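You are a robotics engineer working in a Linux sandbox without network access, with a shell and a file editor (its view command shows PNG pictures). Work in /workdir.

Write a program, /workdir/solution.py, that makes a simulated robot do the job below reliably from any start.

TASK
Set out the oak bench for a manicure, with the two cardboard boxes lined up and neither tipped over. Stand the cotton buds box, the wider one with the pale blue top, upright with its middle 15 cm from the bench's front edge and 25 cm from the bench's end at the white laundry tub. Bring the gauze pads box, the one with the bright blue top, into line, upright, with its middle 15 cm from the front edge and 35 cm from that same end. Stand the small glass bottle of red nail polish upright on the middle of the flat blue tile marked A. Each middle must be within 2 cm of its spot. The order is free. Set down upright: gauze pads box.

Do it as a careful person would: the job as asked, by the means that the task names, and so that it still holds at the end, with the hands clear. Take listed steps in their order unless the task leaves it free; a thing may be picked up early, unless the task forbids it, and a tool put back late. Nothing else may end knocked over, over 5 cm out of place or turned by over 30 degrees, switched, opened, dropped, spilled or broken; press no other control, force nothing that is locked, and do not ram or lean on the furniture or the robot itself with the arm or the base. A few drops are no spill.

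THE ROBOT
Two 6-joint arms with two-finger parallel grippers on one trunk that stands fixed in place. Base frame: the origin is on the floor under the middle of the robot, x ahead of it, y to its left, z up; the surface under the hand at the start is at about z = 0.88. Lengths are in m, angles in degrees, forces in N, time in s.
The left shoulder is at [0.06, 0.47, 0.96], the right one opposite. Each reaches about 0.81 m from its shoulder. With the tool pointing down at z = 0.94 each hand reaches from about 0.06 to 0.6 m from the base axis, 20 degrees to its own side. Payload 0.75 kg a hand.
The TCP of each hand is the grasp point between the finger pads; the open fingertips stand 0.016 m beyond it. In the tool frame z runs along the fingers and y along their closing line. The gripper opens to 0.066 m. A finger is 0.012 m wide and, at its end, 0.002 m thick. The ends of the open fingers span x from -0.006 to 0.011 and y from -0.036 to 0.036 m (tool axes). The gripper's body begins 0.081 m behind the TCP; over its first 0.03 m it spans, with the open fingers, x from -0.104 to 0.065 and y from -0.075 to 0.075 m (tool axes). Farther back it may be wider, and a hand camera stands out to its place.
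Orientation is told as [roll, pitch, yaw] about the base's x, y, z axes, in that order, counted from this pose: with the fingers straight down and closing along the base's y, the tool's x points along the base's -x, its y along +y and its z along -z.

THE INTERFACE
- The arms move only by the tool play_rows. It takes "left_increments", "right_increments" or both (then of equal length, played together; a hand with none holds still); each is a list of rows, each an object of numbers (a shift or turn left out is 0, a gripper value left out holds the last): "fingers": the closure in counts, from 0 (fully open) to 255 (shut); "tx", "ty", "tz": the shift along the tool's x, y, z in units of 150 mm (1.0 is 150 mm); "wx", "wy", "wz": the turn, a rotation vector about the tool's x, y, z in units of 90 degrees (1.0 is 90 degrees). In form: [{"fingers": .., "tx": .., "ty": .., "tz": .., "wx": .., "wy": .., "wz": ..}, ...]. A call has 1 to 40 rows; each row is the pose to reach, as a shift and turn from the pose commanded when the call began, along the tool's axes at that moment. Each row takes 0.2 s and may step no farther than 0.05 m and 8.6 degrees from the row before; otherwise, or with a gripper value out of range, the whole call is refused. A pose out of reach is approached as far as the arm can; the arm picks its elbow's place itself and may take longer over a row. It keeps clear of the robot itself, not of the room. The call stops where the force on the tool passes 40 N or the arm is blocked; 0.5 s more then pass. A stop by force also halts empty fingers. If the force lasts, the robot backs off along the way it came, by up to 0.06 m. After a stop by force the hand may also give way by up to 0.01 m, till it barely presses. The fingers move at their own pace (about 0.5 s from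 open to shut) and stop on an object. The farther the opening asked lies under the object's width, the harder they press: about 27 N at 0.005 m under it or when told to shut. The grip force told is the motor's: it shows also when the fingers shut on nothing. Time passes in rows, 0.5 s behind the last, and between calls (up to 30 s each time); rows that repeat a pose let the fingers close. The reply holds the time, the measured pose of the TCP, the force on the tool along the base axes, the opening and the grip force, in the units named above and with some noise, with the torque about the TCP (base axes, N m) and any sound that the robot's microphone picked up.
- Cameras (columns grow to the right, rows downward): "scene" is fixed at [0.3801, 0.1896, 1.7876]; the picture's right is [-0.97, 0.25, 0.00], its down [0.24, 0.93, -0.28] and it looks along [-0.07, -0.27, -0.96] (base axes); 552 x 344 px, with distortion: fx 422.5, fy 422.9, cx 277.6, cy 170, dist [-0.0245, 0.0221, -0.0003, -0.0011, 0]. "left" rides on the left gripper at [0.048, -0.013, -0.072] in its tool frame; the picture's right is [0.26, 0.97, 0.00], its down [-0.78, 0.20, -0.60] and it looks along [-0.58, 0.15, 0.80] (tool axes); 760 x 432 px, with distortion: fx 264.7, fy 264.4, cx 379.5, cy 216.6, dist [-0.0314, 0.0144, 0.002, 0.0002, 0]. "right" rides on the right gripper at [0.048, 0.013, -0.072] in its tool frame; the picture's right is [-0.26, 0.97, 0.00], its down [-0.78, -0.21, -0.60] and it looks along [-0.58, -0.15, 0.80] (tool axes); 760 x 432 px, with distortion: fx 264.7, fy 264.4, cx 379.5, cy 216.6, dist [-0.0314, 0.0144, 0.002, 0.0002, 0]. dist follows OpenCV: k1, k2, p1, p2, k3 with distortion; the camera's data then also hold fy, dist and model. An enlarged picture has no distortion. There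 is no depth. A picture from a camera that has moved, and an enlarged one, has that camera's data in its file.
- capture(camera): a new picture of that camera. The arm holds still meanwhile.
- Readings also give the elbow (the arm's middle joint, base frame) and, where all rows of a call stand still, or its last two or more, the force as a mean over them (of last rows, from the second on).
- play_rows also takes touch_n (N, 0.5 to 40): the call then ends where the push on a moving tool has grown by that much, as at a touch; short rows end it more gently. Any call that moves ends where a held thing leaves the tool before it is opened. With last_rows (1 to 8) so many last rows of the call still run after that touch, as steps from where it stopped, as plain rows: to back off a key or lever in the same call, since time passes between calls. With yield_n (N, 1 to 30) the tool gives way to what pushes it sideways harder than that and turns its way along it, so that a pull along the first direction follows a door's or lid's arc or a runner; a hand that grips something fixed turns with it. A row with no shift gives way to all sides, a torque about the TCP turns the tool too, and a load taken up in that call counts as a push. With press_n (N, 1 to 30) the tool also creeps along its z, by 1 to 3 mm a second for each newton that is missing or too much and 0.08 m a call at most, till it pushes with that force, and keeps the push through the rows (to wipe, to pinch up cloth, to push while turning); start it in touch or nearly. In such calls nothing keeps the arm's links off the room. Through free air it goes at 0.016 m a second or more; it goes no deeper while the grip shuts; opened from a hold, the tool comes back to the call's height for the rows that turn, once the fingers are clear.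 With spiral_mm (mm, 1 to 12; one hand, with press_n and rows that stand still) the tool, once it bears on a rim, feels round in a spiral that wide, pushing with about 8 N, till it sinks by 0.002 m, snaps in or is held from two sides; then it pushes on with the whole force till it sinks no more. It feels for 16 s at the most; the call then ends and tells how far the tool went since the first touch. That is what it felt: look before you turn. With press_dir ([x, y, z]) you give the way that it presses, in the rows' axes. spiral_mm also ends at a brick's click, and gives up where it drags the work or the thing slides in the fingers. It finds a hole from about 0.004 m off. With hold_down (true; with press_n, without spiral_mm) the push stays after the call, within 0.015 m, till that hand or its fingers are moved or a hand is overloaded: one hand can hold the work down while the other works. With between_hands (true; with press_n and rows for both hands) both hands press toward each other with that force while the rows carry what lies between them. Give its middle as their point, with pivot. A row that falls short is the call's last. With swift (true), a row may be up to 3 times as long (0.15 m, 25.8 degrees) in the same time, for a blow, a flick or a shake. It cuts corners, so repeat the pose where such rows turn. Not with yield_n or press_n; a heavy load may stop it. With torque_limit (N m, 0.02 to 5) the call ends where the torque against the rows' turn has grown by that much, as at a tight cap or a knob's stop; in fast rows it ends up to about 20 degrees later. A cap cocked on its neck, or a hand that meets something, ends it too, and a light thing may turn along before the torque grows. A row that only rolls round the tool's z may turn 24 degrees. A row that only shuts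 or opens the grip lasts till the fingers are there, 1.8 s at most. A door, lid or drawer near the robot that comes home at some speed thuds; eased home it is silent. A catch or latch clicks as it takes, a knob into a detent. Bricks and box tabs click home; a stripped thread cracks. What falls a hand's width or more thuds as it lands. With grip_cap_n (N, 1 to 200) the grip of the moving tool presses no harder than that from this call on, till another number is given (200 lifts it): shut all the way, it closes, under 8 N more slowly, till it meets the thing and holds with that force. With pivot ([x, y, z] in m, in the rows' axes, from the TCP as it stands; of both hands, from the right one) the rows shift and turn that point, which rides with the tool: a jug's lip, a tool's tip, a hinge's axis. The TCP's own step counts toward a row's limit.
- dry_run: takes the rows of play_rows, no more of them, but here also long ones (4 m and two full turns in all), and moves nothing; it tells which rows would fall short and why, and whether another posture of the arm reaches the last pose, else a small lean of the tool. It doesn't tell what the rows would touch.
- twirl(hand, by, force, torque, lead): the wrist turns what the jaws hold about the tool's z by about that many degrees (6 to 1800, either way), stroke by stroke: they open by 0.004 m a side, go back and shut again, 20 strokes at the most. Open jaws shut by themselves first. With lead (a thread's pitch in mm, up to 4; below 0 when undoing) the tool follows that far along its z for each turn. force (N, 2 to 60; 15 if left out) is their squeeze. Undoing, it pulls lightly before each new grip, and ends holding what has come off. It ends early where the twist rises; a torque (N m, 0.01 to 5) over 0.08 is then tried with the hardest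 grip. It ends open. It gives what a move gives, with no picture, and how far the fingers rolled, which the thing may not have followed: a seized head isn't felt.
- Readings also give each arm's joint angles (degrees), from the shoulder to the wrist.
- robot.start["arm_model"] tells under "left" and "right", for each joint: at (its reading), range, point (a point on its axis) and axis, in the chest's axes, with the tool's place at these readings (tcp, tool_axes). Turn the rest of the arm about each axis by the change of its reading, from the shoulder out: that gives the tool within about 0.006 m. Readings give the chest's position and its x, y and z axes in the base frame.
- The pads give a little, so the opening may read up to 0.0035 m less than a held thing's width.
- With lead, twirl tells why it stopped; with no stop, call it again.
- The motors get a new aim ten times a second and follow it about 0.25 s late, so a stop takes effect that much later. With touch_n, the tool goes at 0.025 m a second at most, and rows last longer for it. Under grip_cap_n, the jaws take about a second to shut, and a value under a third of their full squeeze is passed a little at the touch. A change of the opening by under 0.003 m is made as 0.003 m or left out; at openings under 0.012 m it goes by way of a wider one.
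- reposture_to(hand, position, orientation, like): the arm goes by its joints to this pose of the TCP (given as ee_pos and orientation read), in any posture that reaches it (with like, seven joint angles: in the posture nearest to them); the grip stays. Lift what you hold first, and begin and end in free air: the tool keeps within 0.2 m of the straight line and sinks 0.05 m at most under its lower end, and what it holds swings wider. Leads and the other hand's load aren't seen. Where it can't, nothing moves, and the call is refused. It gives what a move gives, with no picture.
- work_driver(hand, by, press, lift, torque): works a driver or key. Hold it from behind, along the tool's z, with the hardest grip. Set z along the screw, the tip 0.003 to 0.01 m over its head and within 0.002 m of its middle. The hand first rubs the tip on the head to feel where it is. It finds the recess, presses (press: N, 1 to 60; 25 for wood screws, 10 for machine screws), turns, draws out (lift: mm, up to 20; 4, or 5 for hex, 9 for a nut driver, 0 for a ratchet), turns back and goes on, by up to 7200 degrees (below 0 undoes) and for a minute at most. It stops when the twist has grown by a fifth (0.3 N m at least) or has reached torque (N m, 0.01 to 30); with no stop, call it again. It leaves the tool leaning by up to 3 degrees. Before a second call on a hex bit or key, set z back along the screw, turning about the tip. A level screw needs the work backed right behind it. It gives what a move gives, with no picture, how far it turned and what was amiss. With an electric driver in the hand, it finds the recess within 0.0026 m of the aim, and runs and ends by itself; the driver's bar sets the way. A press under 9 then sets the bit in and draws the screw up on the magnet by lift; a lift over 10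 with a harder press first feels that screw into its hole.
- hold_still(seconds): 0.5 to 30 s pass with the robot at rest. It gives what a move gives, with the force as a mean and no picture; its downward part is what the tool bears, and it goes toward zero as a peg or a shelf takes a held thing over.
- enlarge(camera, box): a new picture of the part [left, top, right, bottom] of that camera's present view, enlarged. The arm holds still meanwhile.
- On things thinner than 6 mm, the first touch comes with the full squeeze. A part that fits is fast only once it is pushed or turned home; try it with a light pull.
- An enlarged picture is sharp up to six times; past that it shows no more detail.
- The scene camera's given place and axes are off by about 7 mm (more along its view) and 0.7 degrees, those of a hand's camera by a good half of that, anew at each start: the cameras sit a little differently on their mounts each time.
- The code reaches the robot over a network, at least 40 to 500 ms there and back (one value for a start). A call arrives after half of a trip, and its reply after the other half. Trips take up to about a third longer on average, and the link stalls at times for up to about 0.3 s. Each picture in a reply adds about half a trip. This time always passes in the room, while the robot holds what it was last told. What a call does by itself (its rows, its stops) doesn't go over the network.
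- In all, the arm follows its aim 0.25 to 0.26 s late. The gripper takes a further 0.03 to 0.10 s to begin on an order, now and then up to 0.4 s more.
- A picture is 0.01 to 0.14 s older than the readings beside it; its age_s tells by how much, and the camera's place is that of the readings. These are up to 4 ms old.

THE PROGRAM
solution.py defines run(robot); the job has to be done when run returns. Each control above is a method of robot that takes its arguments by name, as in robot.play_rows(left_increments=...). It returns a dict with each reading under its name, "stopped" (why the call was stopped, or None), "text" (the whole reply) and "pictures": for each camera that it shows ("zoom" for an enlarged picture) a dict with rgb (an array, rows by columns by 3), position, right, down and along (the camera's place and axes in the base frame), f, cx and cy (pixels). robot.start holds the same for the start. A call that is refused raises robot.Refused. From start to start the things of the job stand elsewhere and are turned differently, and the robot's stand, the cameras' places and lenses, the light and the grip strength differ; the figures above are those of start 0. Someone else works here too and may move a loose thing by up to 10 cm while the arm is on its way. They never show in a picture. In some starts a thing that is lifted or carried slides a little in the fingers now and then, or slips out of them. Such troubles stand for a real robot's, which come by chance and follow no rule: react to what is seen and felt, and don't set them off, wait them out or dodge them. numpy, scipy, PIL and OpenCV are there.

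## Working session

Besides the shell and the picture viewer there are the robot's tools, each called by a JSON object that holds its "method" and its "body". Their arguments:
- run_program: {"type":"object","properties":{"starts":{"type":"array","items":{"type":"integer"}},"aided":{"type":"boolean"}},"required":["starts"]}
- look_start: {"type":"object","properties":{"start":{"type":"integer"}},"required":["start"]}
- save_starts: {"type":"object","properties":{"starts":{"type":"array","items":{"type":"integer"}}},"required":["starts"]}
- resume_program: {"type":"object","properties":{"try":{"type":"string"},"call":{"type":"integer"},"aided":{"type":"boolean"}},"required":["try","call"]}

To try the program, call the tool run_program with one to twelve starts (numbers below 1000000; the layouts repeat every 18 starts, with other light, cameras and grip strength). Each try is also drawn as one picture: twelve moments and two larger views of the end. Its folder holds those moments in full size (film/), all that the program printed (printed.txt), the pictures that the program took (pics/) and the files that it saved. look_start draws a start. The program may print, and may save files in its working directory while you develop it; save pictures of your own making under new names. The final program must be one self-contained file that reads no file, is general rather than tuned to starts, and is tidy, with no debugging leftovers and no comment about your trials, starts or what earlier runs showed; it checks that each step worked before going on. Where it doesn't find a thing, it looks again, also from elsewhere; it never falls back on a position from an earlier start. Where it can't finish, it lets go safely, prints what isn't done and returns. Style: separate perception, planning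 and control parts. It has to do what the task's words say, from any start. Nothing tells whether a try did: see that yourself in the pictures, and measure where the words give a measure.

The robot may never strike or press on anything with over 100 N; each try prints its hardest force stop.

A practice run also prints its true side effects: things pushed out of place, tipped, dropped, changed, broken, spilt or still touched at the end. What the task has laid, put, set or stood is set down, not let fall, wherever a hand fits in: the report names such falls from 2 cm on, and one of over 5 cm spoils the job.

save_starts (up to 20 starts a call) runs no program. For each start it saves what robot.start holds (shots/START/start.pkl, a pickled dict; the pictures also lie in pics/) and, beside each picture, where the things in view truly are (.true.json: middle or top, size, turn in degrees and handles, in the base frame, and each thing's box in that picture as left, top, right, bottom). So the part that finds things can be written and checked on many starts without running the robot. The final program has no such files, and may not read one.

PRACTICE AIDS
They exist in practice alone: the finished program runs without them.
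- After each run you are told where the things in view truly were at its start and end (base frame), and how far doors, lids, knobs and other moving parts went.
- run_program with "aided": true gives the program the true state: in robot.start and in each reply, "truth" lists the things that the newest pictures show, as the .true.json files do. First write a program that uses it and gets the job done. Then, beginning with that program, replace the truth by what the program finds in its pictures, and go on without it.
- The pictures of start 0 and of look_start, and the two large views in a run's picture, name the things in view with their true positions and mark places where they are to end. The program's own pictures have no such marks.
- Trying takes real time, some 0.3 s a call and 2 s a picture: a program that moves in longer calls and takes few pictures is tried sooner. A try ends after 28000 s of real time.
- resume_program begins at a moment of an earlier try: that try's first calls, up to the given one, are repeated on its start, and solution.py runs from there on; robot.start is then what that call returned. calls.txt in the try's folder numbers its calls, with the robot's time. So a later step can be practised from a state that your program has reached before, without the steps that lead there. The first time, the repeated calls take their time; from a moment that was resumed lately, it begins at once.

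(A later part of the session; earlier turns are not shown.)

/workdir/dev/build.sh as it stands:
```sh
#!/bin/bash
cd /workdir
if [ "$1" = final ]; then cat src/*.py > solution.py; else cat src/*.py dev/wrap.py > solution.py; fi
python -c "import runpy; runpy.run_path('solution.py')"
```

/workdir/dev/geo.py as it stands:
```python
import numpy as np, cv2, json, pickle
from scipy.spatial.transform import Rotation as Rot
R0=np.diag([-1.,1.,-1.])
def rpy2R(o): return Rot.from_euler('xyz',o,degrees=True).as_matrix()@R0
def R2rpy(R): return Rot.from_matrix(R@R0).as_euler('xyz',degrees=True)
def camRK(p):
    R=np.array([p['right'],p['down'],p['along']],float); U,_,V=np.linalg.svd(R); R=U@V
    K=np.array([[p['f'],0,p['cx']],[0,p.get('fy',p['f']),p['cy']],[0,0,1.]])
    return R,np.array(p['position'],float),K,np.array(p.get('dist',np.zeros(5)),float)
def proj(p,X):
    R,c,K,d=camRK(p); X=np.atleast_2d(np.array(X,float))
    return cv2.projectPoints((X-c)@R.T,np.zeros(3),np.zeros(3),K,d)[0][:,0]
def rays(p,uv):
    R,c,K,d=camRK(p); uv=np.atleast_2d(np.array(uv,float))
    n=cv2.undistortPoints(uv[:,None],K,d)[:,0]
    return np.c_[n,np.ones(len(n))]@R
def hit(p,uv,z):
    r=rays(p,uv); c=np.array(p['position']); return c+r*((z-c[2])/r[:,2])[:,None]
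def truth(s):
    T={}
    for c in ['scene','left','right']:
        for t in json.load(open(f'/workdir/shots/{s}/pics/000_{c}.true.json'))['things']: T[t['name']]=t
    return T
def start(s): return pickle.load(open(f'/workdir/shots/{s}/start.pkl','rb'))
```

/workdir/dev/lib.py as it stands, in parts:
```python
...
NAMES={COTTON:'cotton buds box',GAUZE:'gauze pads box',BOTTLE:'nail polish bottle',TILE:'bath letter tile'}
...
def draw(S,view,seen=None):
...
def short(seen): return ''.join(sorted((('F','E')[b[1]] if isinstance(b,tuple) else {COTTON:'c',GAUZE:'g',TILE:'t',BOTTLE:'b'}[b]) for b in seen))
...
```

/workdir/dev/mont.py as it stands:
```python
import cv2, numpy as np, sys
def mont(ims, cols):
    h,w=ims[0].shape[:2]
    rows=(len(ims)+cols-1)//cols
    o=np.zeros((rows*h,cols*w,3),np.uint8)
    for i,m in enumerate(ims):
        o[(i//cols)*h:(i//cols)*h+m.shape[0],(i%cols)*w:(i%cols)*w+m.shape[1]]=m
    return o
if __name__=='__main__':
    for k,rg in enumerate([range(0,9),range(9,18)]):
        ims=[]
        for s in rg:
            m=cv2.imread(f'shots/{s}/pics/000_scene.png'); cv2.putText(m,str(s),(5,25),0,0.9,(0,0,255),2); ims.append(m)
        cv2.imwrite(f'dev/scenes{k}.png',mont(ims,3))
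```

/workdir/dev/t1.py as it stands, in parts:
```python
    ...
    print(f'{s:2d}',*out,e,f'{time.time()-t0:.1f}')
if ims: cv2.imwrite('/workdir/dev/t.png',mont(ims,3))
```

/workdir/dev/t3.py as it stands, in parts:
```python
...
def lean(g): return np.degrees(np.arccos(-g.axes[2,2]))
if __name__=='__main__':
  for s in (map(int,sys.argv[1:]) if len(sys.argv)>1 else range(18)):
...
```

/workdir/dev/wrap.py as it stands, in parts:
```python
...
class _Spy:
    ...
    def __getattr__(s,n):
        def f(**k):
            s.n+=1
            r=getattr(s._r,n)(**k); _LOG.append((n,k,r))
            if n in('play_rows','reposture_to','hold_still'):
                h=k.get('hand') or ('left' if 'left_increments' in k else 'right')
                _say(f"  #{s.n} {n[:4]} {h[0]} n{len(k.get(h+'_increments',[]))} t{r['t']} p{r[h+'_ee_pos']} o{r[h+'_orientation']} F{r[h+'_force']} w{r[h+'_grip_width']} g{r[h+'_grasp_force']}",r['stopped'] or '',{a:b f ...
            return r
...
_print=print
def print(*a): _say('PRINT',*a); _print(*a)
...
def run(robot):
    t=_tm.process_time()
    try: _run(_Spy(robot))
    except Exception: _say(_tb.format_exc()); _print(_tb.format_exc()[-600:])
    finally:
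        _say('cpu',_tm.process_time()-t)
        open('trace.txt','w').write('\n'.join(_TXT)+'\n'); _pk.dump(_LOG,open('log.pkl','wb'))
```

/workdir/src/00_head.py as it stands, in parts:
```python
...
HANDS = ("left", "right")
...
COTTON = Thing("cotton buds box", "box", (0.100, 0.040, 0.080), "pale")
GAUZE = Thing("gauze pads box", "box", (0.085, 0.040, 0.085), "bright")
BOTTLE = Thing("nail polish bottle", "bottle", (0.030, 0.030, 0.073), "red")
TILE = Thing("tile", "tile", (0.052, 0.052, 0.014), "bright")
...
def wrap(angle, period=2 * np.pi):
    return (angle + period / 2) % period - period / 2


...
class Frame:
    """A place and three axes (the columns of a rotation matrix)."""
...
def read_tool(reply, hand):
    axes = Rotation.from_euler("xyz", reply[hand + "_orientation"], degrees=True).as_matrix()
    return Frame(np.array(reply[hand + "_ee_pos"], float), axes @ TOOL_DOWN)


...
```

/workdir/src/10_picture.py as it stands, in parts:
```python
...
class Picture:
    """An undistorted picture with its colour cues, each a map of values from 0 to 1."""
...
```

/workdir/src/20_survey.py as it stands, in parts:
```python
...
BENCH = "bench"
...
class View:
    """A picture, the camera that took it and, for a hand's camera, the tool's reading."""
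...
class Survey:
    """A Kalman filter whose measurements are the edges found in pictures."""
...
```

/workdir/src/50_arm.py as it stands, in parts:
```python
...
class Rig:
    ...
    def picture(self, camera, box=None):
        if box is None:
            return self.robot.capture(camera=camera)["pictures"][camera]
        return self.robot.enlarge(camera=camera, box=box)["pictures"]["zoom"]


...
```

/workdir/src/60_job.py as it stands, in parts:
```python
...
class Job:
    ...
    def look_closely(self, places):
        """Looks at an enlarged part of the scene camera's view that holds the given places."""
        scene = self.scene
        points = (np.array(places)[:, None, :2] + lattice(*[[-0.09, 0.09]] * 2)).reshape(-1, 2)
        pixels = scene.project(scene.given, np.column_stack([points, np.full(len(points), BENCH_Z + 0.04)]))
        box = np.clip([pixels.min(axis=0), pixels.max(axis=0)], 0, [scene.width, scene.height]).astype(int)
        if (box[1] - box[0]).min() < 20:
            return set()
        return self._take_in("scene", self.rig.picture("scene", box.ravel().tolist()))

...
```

```bash
cd /workdir; cat runs/007_start0/trace.txt | cut -c1-260 | head -70; wc -l solution.py src/*
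```

```text
  look0 scene EFgt cost5 e[0.9, 3.2, 15.4][-0.2, -0.1, 0.0] B(0.210,-0.484,0) g(0.338,0.186,2) t(0.588,-0.085,3)
  look1 left cg cost6 e[-0.0, 0.0, 0.3][-0.9, -2.1, -0.0] B(0.210,-0.484,0) c(0.393,0.042,88) g(0.362,0.181,88) t(0.588,-0.085,3)
  look2 right Ebct cost13 e[-0.1, 2.5, 1.9][0.2, -1.4, 1.3] B(0.207,-0.463,-0) c(0.395,0.039,89) g(0.362,0.176,89) b(0.492,-0.153,-11) t(0.582,-0.072,3)
SURVEY_BENCH
  #1 repo l n0 t2.2 p[0.3388, 0.1049, 1.044] o[0.8, 0.5, 0.0] F[0.0, -0.5, 4.7] w0.066 g0.0  
  #2 play l n17 t6.4 p[0.3004, 0.5003, 1.1201] o[0.1, 0.1, 0.1] F[2.1, -1.6, -7.1] w0.066 g0.2  {"left joints allow a turn about the tool's z of": [160.0, -180.0]}
     err [0.4, 0.3, 0.1] [0.1, 0.1, 0.1]
  #3 repo r n0 t7.4 p[0.3211, -0.1502, 1.0449] o[-0.6, 0.6, 0.2] F[0.6, 0.4, 3.5] w0.066 g0.2  
  #4 play r n13 t10.8 p[0.279, -0.42, 1.1193] o[-0.2, 0.4, 0.1] F[9.5, 3.7, 6.1] w0.066 g0.1  {"right joints allow a turn about the tool's z of": [160.0, -180.0]}
     err [-1.0, 0.0, -0.7] [-0.2, 0.4, 0.1]
  look3 scene EFbcgt cost13 e[-2.8, 5.0, 10.0][0.4, -0.2, -0.2] B(0.208,-0.462,-0) c(0.393,0.037,91) g(0.358,0.174,90) b(0.492,-0.152,-5) t(0.583,-0.072,3)
PLAN nail polish bottle right lean40 grip[0.0, 0.0, 59.0] [ 0.492 -0.152  0.634]->[ 0.583 -0.072  0.651] cost1.6 True
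PICK
  #6 play r n14 t15.2 p[0.4438, -0.1886, 1.0204] o[1.0, -38.8, 34.6] F[1.4, 1.4, 6.4] w0.066 g0.1  {"right joints allow a turn about the tool's z of": [170.0, -170.0]}
     err [-0.9, 0.3, 0.8] [0.2, -0.0, 0.2]
  look4 right bct cost13 e[0.7, 1.7, 0.7][-0.8, -1.8, 2.9] B(0.208,-0.460,-0) c(0.393,0.037,90) g(0.358,0.175,90) b(0.491,-0.152,19) t(0.582,-0.070,3)
  #8 play r n6 t18.1 p[0.4612, -0.175, 0.9873] o[1.9, -38.7, 32.1] F[-9.7, -8.3, -0.8] w0.066 g0.1  {"right joints allow a turn about the tool's z of": [170.0, -180.0]}
     err [-0.5, -0.2, -1.3] [-0.3, 0.1, -0.1]
  look5 right bt cost9 e[-0.9, 1.5, 0.5][-0.4, -2.0, 2.8] B(0.208,-0.460,-0) c(0.394,0.037,90) g(0.359,0.175,90) b(0.491,-0.152,18) t(0.583,-0.070,3)
  #10 play r n8 t21.3 p[0.4929, -0.1547, 0.9375] o[1.9, -38.7, 32.1] F[-12.0, -7.7, 1.6] w0.066 g0.0  {"right joints allow a turn about the tool's z of": [170.0, -180.0]}
     err [0.7, -1.0, -1.0] [0.1, -0.1, -0.2]
  look6 right b cost3 e[-2.4, 1.6, 2.0][-0.4, -1.7, 2.4] B(0.209,-0.460,-0) c(0.394,0.037,90) g(0.359,0.175,90) b(0.492,-0.152,19) t(0.583,-0.070,3)
  #12 play r n2 t23.1 p[0.4949, -0.1548, 0.9369] o[1.6, -38.8, 32.8] F[-9.7, -7.0, 1.9] w0.066 g0.1  {"right joints allow a turn about the tool's z of": [170.0, -180.0]}
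     err [0.7, -0.9, -0.1] [-0.1, -0.0, -0.1]
  #13 play r n2 t27.8 p[0.4979, -0.1538, 0.9389] o[1.5, -39.3, 33.1] F[-4.3, -3.2, 0.9] w0.0177 g7.9  {"right joints allow a turn about the tool's z of": [170.0, -180.0]}
CARRY
  #14 play r n7 t30.0 p[0.4974, -0.1522, 0.9673] o[1.3, -39.1, 33.4] F[-0.3, -0.8, -9.9] w0.0177 g7.7  {"right joints allow a turn about the tool's z of": [170.0, -180.0]}
     err [0.8, -0.1, -1.6] [-0.2, 0.1, 0.2]
  #15 play r n13 t33.4 p[0.5887, -0.0732, 0.9663] o[1.1, -39.1, 34.3] F[-20.0, -15.9, -4.5] w0.0177 g8.0  {"right joints allow a turn about the tool's z of": [170.0, -170.0]}
     err [0.9, -1.6, -2.6] [-0.4, -0.0, 0.0]
  look7 right  cost0 e[-2.0, 1.4, 1.7][-0.4, -1.4, 2.1] B(0.209,-0.460,-0) c(0.394,0.037,90) g(0.359,0.175,90) t(0.583,-0.070,3)
  #17 play r n2 t35.7 p[0.5875, -0.0715, 0.966] o[1.6, -39.0, 34.5] F[-7.0, -4.0, 1.3] w0.0177 g8.1  {"right joints allow a turn about the tool's z of": [170.0, -170.0]}
     err [-0.2, -1.6, -3.2] [-0.1, 0.6, 0.1]
  #18 play r n2 t37.7 p[0.5872, -0.0681, 0.9726] o[1.7, -39.9, 34.4] F[12.6, 9.1, -3.2] w0.0177 g8.0  {"right joints allow a turn about the tool's z of": [170.0, -170.0]}
     err [-0.5, 1.8, 3.4] [0.5, -0.1, 0.1]
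  #19 play r n2 t39.4 p[0.5862, -0.0696, 0.9661] o[1.2, -39.4, 34.8] F[-2.1, -2.5, 2.9] w0.0177 g8.0  {"right joints allow a turn about the tool's z of": [170.0, -170.0]}
     err [-1.5, 0.3, -3.1] [-0.1, 0.1, 0.2]
SET_DOWN
  #20 play r n5 t41.2 p[0.5859, -0.0694, 0.9557] o[1.4, -38.9, 34.7] F[4.1, 4.9, 5.1] w0.0177 g8.4  {"right joints allow a turn about the tool's z of": [170.0, -170.0]}
     err [-1.8, 0.5, -4.5] [-0.3, 0.6, 0.2]
  #21 play r n2 t42.9 p[0.5869, -0.0691, 0.9585] o[1.2, -39.4, 34.8] F[3.4, 3.2, -5.8] w0.0177 g8.0  {"right joints allow a turn about the tool's z of": [170.0, -170.0]}
     err [-0.8, 0.8, -1.7] [-0.1, 0.1, 0.2]
  #22 play r n2 t44.6 p[0.5875, -0.0684, 0.9613] o[1.4, -39.9, 34.7] F[0.2, 0.8, -6.8] w0.0177 g8.5  {"right joints allow a turn about the tool's z of": [170.0, -170.0]}
     err [-0.2, 1.5, 1.1] [0.3, -0.3, 0.2]
  #23 play r n6 t46.6 p[0.5872, -0.0675, 0.9521] o[1.2, -39.7, 34.9] F[0.4, 0.6, 6.8] w0.0177 g8.0  {"right joints allow a turn about the tool's z of": [170.0, -170.0]}
     err [-0.5, 2.4, 1.9] [0.1, -0.2, 0.3]
LET_GO
  #24 play r n2 t48.2 p[0.5864, -0.0682, 0.9474] o[1.2, -39.4, 34.9] F[-10.6, -7.8, -0.2] w0.066 g0.0  {"right joints allow a turn about the tool's z of": [170.0, -170.0]}
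  #25 play r n10 t51.0 p[0.5412, -0.1024, 1.0321] o[1.1, -39.9, 34.9] F[18.0, 13.6, 1.3] w0.066 g0.1  {"right joints allow a turn about the tool's z of": [170.0, -170.0]}
     err [0.6, 0.0, 1.7] [0.2, -0.5, -0.1]
SURVEY_BENCH
  #26 play r n18 t55.6 p[0.2796, -0.4193, 1.1217] o[0.1, 0.0, 0.1] F[9.7, 3.2, 6.0] w0.066 g0.1  {"right joints allow a turn about the tool's z of": [160.0, -180.0]}
     err [-0.4, 0.7, 1.7] [0.1, 0.0, 0.1]
  look8 scene EFcgt cost5 e[-2.4, 3.4, 7.9][0.6, -0.3, -0.3] B(0.209,-0.459,-0) c(0.394,0.037,90) g(0.360,0.175,90) b(0.583,-0.070,37) t(0.583,-0.070,3)
Traceback (most recent call last):
  File "solution.py", line 1464, in run
    try: _run(_Spy(robot))
         ~~~~^^^^^^^^^^^^^
  File "solution.py", line 1422, in run
    Job(robot).do()
    ~~~~~~~~~~~~~^^
  File "solution.py", line 1416, in do
    self.survey_bench()
    ~~~~~~~~~~~~~~~~~^^
  File "solution.py", line 1445, in new
    r=old(self,*a,**k)
  File "solution.py", line 1305, in survey_bench
    seen |= self.look_closely([*self.survey.layout().values(), (0.35, -0.2), (0.58, 0.25)])
            ~~~~~~~~~~~~~~~~~^^^^^^^^^^^^^^^^^^^^^^^^^^^^^^^^^^^^^^^^^^^^^^^^^^^^^^^^^^^^^^
  File "solution.py", line 1288, in look_closely
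  1468 solution.py
```

View /workdir/runs/007_start0/film.png

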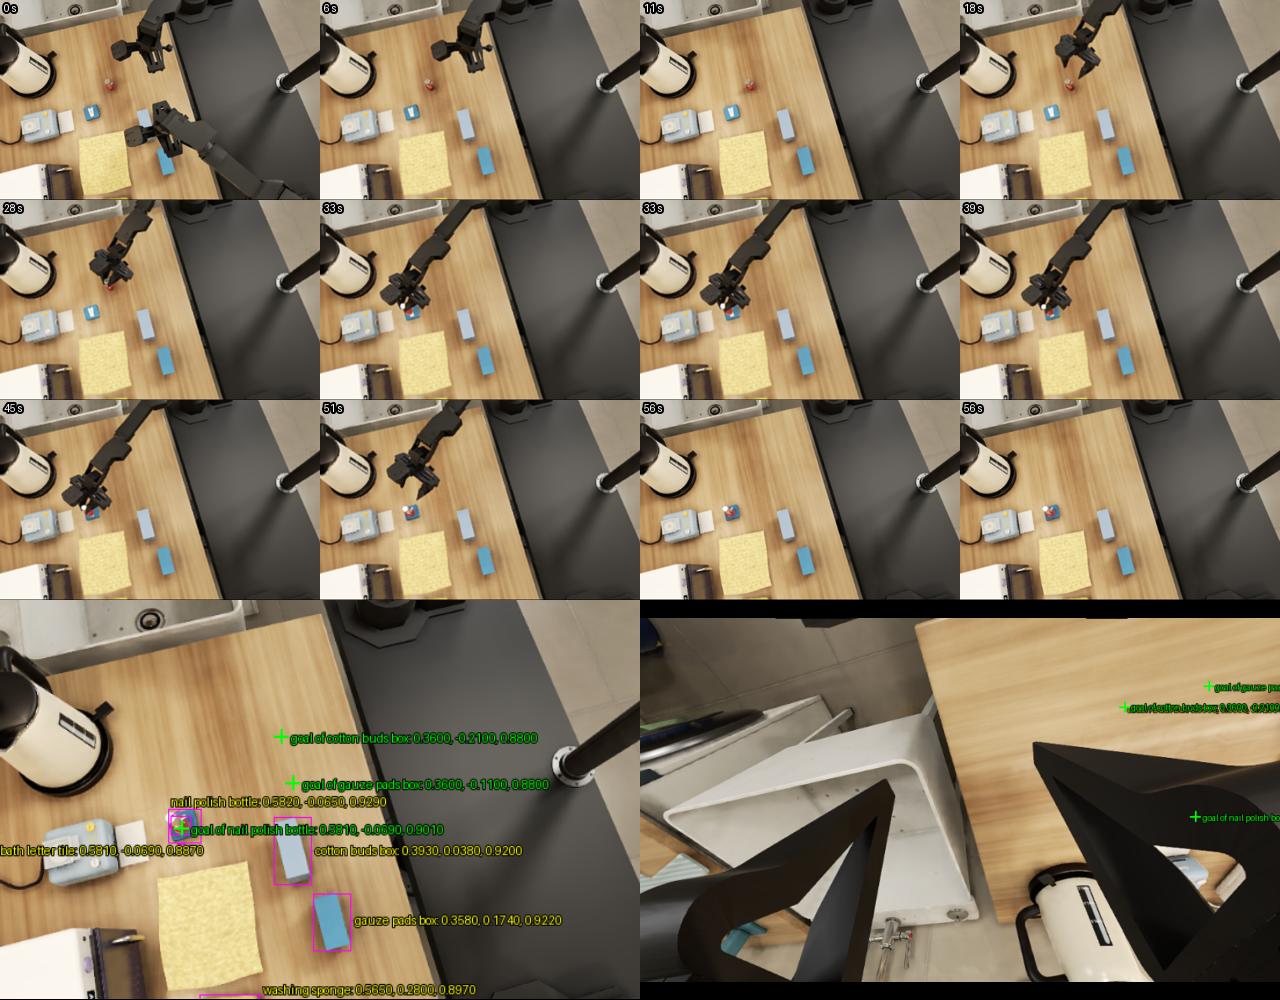

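```bash
cd /workdir; python - <<'E'
s=open('src/60_job.py').read()
s=s.replace("(np.array(places)[:, None, :2] + lattice","(np.array([place[:2] for place in places])[:, None] + lattice")
open('src/60_job.py','w').write(s)
s=open('dev/wrap.py').read()
s=s.replace("('left_','right_','chest')","('left_','right_','chest','left joints','right joints')")
s=s.replace("_print(_tb.format_exc()[-600:])","_print(_tb.format_exc()[-300:])")
open('dev/wrap.py','w').write(s)
E
dev/build.sh
```

```text
(no output)
```

{"method": "run_program", "body": {"starts": [0,1,6], "aided": true}}

```text
start 0: the program ran to its end; ended at 178 s after 85 calls; force stops 0; side effects: none; picture: runs/008_start0/film.png
truly, at the start (base frame, m): cotton buds box middle [0.393, 0.038, 0.92], turned -90.0 degrees; oak bench top [0.55, 0.45, 0.88], turned -90.0 degrees; gauze pads box middle [0.358, 0.174, 0.922], turned -90.0 degrees; nail polish bottle middle [0.491, -0.15, 0.915], turned -90.0 degrees; bath letter tile middle [0.581, -0.069, 0.887], turned 3.0 degrees; lid middle [0.491, -0.15, 0.937], turned -90.0 degrees; baby bib middle [0.572, 0.123, 0.881], its own corners [[0.48, 0.028, 0.881], [0.647, 0.017, 0.881], [0.66, 0.213, 0.881], [0.493, 0.224, 0.881]], 100% lying open; washing sponge middle [0.565, 0.28, 0.897]; ultraviolet sanitiser start button middle [0.704, 0.148, 1.073], slid to -0.0 (shut 0.0, open 0.002); ultraviolet sanitiser door middle [0.699, 0.208, 0.97], turned to 0.0 degrees (shut 0.0, open 110.0); tablet tin lid middle [0.575, 0.38, 0.919], turned to -0.0 degrees (shut 0.0, open 125.0); tablet tin middle [0.575, 0.38, 0.897], turned -94.0 degrees; kettle switch middle [0.683, -0.327, 0.918], turned to 0.0 degrees (shut 0.0, open 14.0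); label printer print button middle [0.732, -0.093, 0.936], slid to -0.0 (shut 0.0, open 0.002); label printer power button middle [0.732, -0.027, 0.936], slid to -0.0 (shut 0.0, open 0.002)
truly, at the end (base frame, m): cotton buds box middle [0.359, -0.214, 0.92], turned -89.0 degrees; gauze pads box middle [0.361, -0.111, 0.922], turned -89.0 degrees; nail polish bottle middle [0.581, -0.069, 0.929], turned -89.0 degrees; bath letter tile middle [0.581, -0.069, 0.887], turned 3.0 degrees; washing sponge middle [0.565, 0.28, 0.897]
truly, parts that move: ultraviolet sanitiser start button slides from 0 (shut) to 2 (open) mm: -0 at the start, -0 to -0 on the way, -0 at the end; ultraviolet sanitiser door turns from 0 (shut) to 110 (open) degrees: 0 at the start, 0 to 0 on the way, 0 at the end; tablet tin lid turns from 0 (shut) to 125 (open) degrees: -0 at the start, -0 to -0 on the way, -0 at the end; kettle switch turns from 0 (shut) to 14 (open) degrees: 0 at the start, 0 to 0 on the way, 0 at the end; label printer print button slides from 0 (shut) to 2 (open) mm: -0 at the start, -0 to -0 on the way, -0 at the end; label printer power button slides from 0 (shut) to 2 (open) mm: -0 at the start, -0 to -0 on the way, -0 at the end; kettle lid turns from 0 (shut) to 82 (open) degrees: -0 at the start, -0 to -0 on the way, -0 at the end; label tape cover turns from 0 (shut) to 105 (open) degrees: -0 at the start, -0 to -0 on the way, -0 at the end
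Trying again: the gauze pads box is no longer where it was.

start 1: the program ran to its end; ended at 271 s after 134 calls; force stops 0; side effects: none; picture: runs/008_start1/film.png
truly, at the start (base frame, m): cotton buds box middle [0.423, 0.042, 0.92], turned -90.0 degrees; gauze pads box middle [0.371, 0.135, 0.922], turned -90.0 degrees; nail polish bottle middle [0.529, -0.15, 0.915], turned -90.0 degrees; bath letter tile middle [0.513, -0.063, 0.887], turned -100.0 degrees; lid middle [0.577, 0.67, 1.008], turned -30.0 degrees; lid middle [0.565, 0.75, 1.008], turned -50.0 degrees; bottle teat middle [0.52, 0.58, 0.898], turned -90.0 degrees; baby bottle middle [0.577, 0.67, 0.938], turned -30.0 degrees; baby bottle middle [0.565, 0.75, 0.938], turned -50.0 degrees; lid middle [0.529, -0.15, 0.937], turned -90.0 degrees; baby dummy middle [0.595, 0.59, 0.898], turned -60.0 degrees; baby bottle middle [0.577, 0.84, 0.938], turned -70.0 degrees; baby muslin middle [0.361, 0.949, 0.881], its own corners [[0.195, 1.096, 0.88], [0.214, 0.794, 0.883], [0.517, 0.807, 0.881], [0.499, 1.109, 0.882]], 100% lying open; baby bottle middle [0.565, 0.92, 0.938], turned -90.0 degrees; tablet tin lid middle [0.575, 0.38, 0.919], turned to -0.0 degrees (shut 0.0, open 125.0); tablet tin middle [0.575, 0.38, 0.897], turned -94.0 degrees
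truly, at the end (base frame, m): cotton buds box middle [0.364, -0.217, 0.92], turned -91.0 degrees; gauze pads box middle [0.364, -0.104, 0.922], turned -92.0 degrees; nail polish bottle middle [0.517, -0.06, 0.929], turned -83.0 degrees; bath letter tile middle [0.513, -0.063, 0.887], turned -100.0 degrees; tablet tin lid middle [0.575, 0.38, 0.919], turned to -0.0 degrees (shut 0.0, open 125.0); tablet tin middle [0.575, 0.38, 0.897], turned -94.0 degrees; washing sponge middle [0.565, 0.28, 0.897]
truly, parts that move: tablet tin lid turns from 0 (shut) to 125 (open) degrees: -0 at the start, -0 to -0 on the way, -0 at the end; kettle switch turns from 0 (shut) to 14 (open) degrees: 0 at the start, 0 to 0 on the way, 0 at the end; label printer print button slides from 0 (shut) to 2 (open) mm: -0 at the start, -0 to -0 on the way, -0 at the end; label printer power button slides from 0 (shut) to 2 (open) mm: -0 at the start, -0 to -0 on the way, -0 at the end; kettle lid turns from 0 (shut) to 82 (open) degrees: -0 at the start, -0 to -0 on the way, -0 at the end; label tape cover turns from 0 (shut) to 105 (open) degrees: -0 at the start, -0 to -0 on the way, -0 at the end; ultraviolet sanitiser start button slides from 0 (shut) to 2 (open) mm: -0 at the start, -0 to -0 on the way, -0 at the end; ultraviolet sanitiser door turns from 0 (shut) to 110 (open) degrees: 0 at the start, 0 to 0 on the way, 0 at the end
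Trying again: the gauze pads box is no longer where it was.
Trying again: the gauze pads box is no longer where it was.
Trying again: the gauze pads box is no longer where it was.
Trying again: the gauze pads box is no longer where it was.
Trying again: the gauze pads box is no longer where it was.
Trying again: the gauze pads box is no longer where it was.
Trying again: the gauze pads box is no longer where it was.

start 6: the program ran to its end; ended at 178 s after 95 calls; force stops 0; side effects: none; picture: runs/008_start6/film.png
truly, at the start (base frame, m): cotton buds box middle [0.409, 0.066, 0.92], turned -90.0 degrees; gauze pads box middle [0.355, 0.098, 0.922], turned -90.0 degrees; nail polish bottle middle [0.51, -0.17, 0.915], turned -90.0 degrees; bath letter tile middle [0.46, -0.073, 0.887], turned 135.0 degrees; lid middle [0.51, -0.17, 0.937], turned -90.0 degrees; baby bib middle [0.572, 0.123, 0.881], its own corners [[0.48, 0.028, 0.881], [0.647, 0.017, 0.881], [0.66, 0.213, 0.881], [0.493, 0.224, 0.881]], 100% lying open; washing sponge middle [0.565, 0.28, 0.897]; ultraviolet sanitiser start button middle [0.704, 0.148, 1.073], slid to -0.0 (shut 0.0, open 0.002)
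truly, at the end (base frame, m): cotton buds box middle [0.367, -0.214, 0.92], turned -92.0 degrees; gauze pads box middle [0.361, -0.11, 0.922], turned -91.0 degrees; nail polish bottle middle [0.461, -0.073, 0.929], turned -79.0 degrees; bath letter tile middle [0.46, -0.073, 0.887], turned 135.0 degrees; washing sponge middle [0.565, 0.28, 0.897]; lid middle [0.461, -0.073, 0.951], turned -79.0 degrees
truly, parts that move: ultraviolet sanitiser start button slides from 0 (shut) to 2 (open) mm: -0 at the start, -0 to -0 on the way, -0 at the end; tablet tin lid turns from 0 (shut) to 125 (open) degrees: -0 at the start, -0 to -0 on the way, -0 at the end; kettle switch turns from 0 (shut) to 14 (open) degrees: 0 at the start, 0 to 0 on the way, 0 at the end; label printer print button slides from 0 (shut) to 2 (open) mm: -0 at the start, -0 to -0 on the way, -0 at the end; label printer power button slides from 0 (shut) to 2 (open) mm: -0 at the start, -0 to -0 on the way, -0 at the end; label tape cover turns from 0 (shut) to 105 (open) degrees: -0 at the start, -0 to -0 on the way, -0 at the end; kettle lid turns from 0 (shut) to 82 (open) degrees: -0 at the start, -0 to -0 on the way, -0 at the end; ultraviolet sanitiser door turns from 0 (shut) to 110 (open) degrees: 0 at the start, 0 to 0 on the way, 0 at the end
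Trying again: the cotton buds box is no longer where it was.
Trying again: the cotton buds box is no longer where it was.
```

```bash
cd /workdir; cat > dev/v.py <<'E'
# python v.py RUN look# ... : overlays of the logged estimate on the pictures
from lib import *
LET={'c':COTTON,'g':GAUZE,'t':TILE,'b':BOTTLE,'F':(BENCH,0),'E':(BENCH,1)}
def looks(run):
    L=pickle.load(open(f'/workdir/runs/{run}/log.pkl','rb')); out=[]; st=L[0][2]; reply=st; pic=None; tr=None; n=0
    for name,k,r in L:
        if name=='state':
            data=pic if pic is not None else st['pictures'][r['source']]
            out.append(dict(state=r,data=data,reply=reply,truth=tr,start=st,call=n)); pic=None
        elif name in('capture','enlarge'): pic=list(r['pictures'].values())[0]; tr=r.get('truth'); n+=1
        elif name!='start': reply=r; n+=1
    return out
def survey_of(lk):
    r=lk['state']; S=Survey(Picture(lk['start']['pictures']['scene'])); S.mean=r['mean'].copy(); S.cov=r['cov'].copy(); S.known={LET[x] for x in r['known']}
    S.mounts={h:Frame(*m) for h,m in r['mounts'].items()}; S.clutter=r['clutter']; return S
def view_of(lk):
    r=lk['state']; P=Picture(lk['data']); P.clear=r['clear'].astype(np.float32)
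    return View(P,r['source'],read_tool(lk['reply'],r['source']) if r['source'] in HANDS else None)
def tr_of(lk):
    t=lk['truth']; t=(t['things'] if isinstance(t,dict) else t) or []
    return {b:x for x in t for b,n in NAMES.items() if x['name']==n}
if __name__=='__main__':
    LK=looks(sys.argv[1]); ims=[]
    for i in map(int,sys.argv[2:]):
        lk=LK[i]; m=draw(survey_of(lk),view_of(lk),{LET[x] for x in lk['state']['seen']}); cv2.putText(m,str(i),(5,25),0,.9,(0,0,255),2); ims.append(m)
        print(i,{short([b]):(x['centre'],x['yaw']) for b,x in tr_of(lk).items()})
    cv2.imwrite('/workdir/dev/t.png',mont(ims,2))
E
grep -v "err \|#" runs/008_start1/trace.txt | cut -c1-200 | sed -n 5,50p
```

```text
  look3 scene EFbcgt cost17 e[-1.0, 4.2, 1.5][-0.4, 0.3, 0.1] B(0.210,-0.464,-0) c(0.426,0.040,90) g(0.374,0.134,90) b(0.532,-0.154,-29) t(0.521,-0.069,77)
PLAN nail polish bottle right lean35 grip[0.0, 0.0, 59.0] [ 0.532 -0.154  0.589]->[ 0.521 -0.069  0.716] cost0.6 True
PICK
  look4 right bt cost18 e[2.4, -3.6, -1.1][2.3, -1.8, -1.1] B(0.211,-0.462,-0) c(0.425,0.043,90) g(0.373,0.137,90) b(0.533,-0.153,-6) t(0.521,-0.065,78)
  look5 right bt cost12 e[2.3, -4.1, 1.0][2.3, -2.0, -1.4] B(0.211,-0.462,-0) c(0.426,0.043,90) g(0.374,0.137,90) b(0.534,-0.153,-5) t(0.521,-0.064,79)
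  look6 right bt cost8 e[3.0, -4.1, 1.9][2.4, -2.2, -2.3] B(0.211,-0.461,-0) c(0.425,0.044,90) g(0.373,0.138,90) b(0.534,-0.153,-4) t(0.520,-0.064,78)
CARRY
  look7 right  cost0 e[2.6, -3.5, 1.6][2.0, -1.9, -2.0] B(0.211,-0.461,-0) c(0.425,0.044,90) g(0.373,0.138,90) t(0.520,-0.064,78)
SET_DOWN
LET_GO
SURVEY_BENCH
  look8 scene EFbcgt cost13 e[-3.3, 6.8, 2.9][-0.4, 0.3, 0.3] B(0.211,-0.462,-0) c(0.425,0.043,90) g(0.373,0.137,90) b(0.521,-0.059,51) t(0.519,-0.064,79)
PLAN cotton buds box right lean42 grip[0.0, 0.0, 58.0] [0.425 0.043 1.574]->[ 0.362 -0.215  1.568] cost2.6 True
PICK
  look9 right Fcg cost4 e[2.7, -0.2, 3.9][1.3, 0.6, -0.8] B(0.211,-0.463,-0) c(0.425,0.042,90) g(0.372,0.136,90) b(0.520,-0.060,51) t(0.519,-0.065,79)
  look10 right Fcg cost3 e[2.8, -0.2, 3.7][1.2, 0.6, -0.8] B(0.211,-0.462,-0) c(0.424,0.042,90) g(0.372,0.136,90) b(0.520,-0.060,52) t(0.518,-0.065,79)
  look11 right  cost0 e[2.5, -0.2, 3.4][1.1, 0.6, -0.8] B(0.211,-0.462,-0) c(0.424,0.042,90) g(0.372,0.136,90) b(0.520,-0.060,52) t(0.518,-0.065,79)
CARRY
  look12 right  cost0 e[1.8, -0.1, 2.4][0.8, 0.4, -0.5] B(0.211,-0.462,-0) g(0.372,0.136,90) b(0.520,-0.060,52) t(0.518,-0.065,79)
SET_DOWN
LET_GO
SURVEY_BENCH
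  look13 scene EFcgt cost11 e[-3.6, 5.1, 1.6][-0.4, 0.3, 0.3] B(0.211,-0.462,-0) c(0.365,-0.219,89) g(0.372,0.136,90) b(0.520,-0.060,51) t(0.519,-0.065,78)
  look14 scene Fbcgt cost18 e[-3.4, 5.1, 1.5][-0.4, 0.3, 0.3] B(0.211,-0.462,-0) c(0.365,-0.219,89) g(0.372,0.137,90) b(0.520,-0.060,56) t(0.518,-0.065,78)
PLAN gauze pads box left lean42 grip[0.0, 0.0, 63.0] [ 0.372  0.137 -1.565]->[ 0.362 -0.11  -1.574] cost2.8 True
PICK
  look15 left EFcg cost9 e[0.1, 2.2, -0.4][0.4, -0.1, -3.5] B(0.212,-0.463,-0) c(0.365,-0.220,89) g(0.372,0.136,90) b(0.520,-0.061,56) t(0.518,-0.066,79)
  look16 left EFcg cost9 e[0.3, 2.2, -1.0][0.5, -0.1, -3.4] B(0.212,-0.462,-0) c(0.365,-0.220,88) g(0.372,0.136,90) b(0.519,-0.061,56) t(0.518,-0.066,79)
  look17 left g cost1 e[0.3, 2.0, -2.2][0.4, -0.1, -3.1] B(0.212,-0.462,-0) c(0.365,-0.220,88) g(0.380,0.115,-14) b(0.519,-0.061,56) t(0.518,-0.066,79)
PRINT Trying again: the gauze pads box is no longer where it was.
LET_GO
SURVEY_BENCH
  look18 scene EFcgt cost12 e[-3.8, 2.7, 1.0][-0.3, 0.3, 0.4] B(0.212,-0.462,-0) c(0.366,-0.220,89) g(0.372,0.135,-90) b(0.519,-0.061,56) t(0.519,-0.065,79)
  look19 scene Fbcgt cost15 e[-3.7, 2.7, 0.9][-0.3, 0.3, 0.4] B(0.211,-0.462,-0) c(0.365,-0.220,89) g(0.372,0.136,-90) b(0.519,-0.061,61) t(0.518,-0.066,78)
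PLAN gauze pads box left lean42 grip[0.0, 0.0, 63.0] [ 0.372  0.136 -1.564]->[ 0.362 -0.11  -1.573] cost2.8 True
PICK
  look20 left EFbcgt cost16 e[0.2, 2.6, -0.6][0.5, -0.2, -3.4] B(0.211,-0.462,-0) c(0.365,-0.220,89) g(0.371,0.136,-90) b(0.520,-0.062,64) t(0.517,-0.065,80)
  look21 left EFcg cost6 e[0.3, 2.2, -0.8][0.4, -0.1, -3.4] B(0.211,-0.462,-0) c(0.365,-0.219,89) g(0.371,0.136,-90) b(0.520,-0.061,64) t(0.517,-0.065,80)
  look22 left g cost1 e[0.3, 2.0, -2.3][0.4, -0.0, -3.2] B(0.211,-0.462,-0) c(0.365,-0.219,89) g(0.379,0.116,-197) b(0.520,-0.061,64) t(0.517,-0.065,80)
PRINT Trying again: the gauze pads box is no longer where it was.
LET_GO
SURVEY_BENCH
  look23 scene EFbcgt cost14 e[-3.5, 1.9, 1.0][-0.3, 0.3, 0.4] B(0.211,-0.462,-0) c(0.365,-0.220,89) g(0.372,0.135,-270) b(0.519,-0.060,68) t(0.518,-0.065,79)
PLAN gauze pads box left lean42 grip[0.0, 0.0, 63.0] [ 0.372  0.135 -1.564]->[ 0.362 -0.109 -1.572] cost2.8 True
PICK
  look24 left EFbcgt cost11 e[0.8, 2.1, -0.6][0.6, -0.0, -3.5] B(0.211,-0.462,-0) c(0.365,-0.220,89) g(0.372,0.135,-270) b(0.520,-0.061,88) t(0.517,-0.064,81)
```

```bash
cd /workdir/dev; python v.py 008_start1 6 7 10 11 12 15 16 17
```

```text
6 {'c': ([0.423, 0.042, 0.92], -90.0), 'g': ([0.371, 0.135, 0.922], -90.0), 'b': ([0.529, -0.15, 0.915], -90.0), 't': ([0.513, -0.063, 0.887], -100.0)}
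7 {'c': ([0.423, 0.042, 0.92], -90.0), 'g': ([0.371, 0.135, 0.922], -90.0), 'b': ([0.518, -0.067, 0.944], -83.0), 't': ([0.513, -0.063, 0.887], -100.0)}
10 {'c': ([0.423, 0.042, 0.92], -90.0), 'g': ([0.371, 0.135, 0.922], -90.0), 'b': ([0.517, -0.06, 0.929], -83.0), 't': ([0.513, -0.063, 0.887], -100.0)}
11 {'c': ([0.423, 0.042, 0.92], -90.0), 'g': ([0.371, 0.135, 0.922], -90.0), 'b': ([0.517, -0.06, 0.929], -83.0), 't': ([0.513, -0.063, 0.887], -100.0)}
12 {'c': ([0.362, -0.216, 0.943], -91.0), 'g': ([0.371, 0.135, 0.922], -90.0), 'b': ([0.517, -0.06, 0.929], -83.0), 't': ([0.513, -0.063, 0.887], -100.0)}
15 {'c': ([0.364, -0.217, 0.92], -91.0), 'g': ([0.371, 0.135, 0.922], -90.0), 'b': ([0.517, -0.06, 0.929], -83.0), 't': ([0.513, -0.063, 0.887], -100.0)}
16 {'c': ([0.364, -0.217, 0.92], -91.0), 'g': ([0.371, 0.135, 0.922], -90.0), 'b': ([0.517, -0.06, 0.929], -83.0), 't': ([0.513, -0.063, 0.887], -100.0)}
17 {'c': ([0.364, -0.217, 0.92], -91.0), 'g': ([0.371, 0.135, 0.922], -90.0), 'b': ([0.517, -0.06, 0.929], -83.0), 't': ([0.513, -0.063, 0.887], -100.0)}
```

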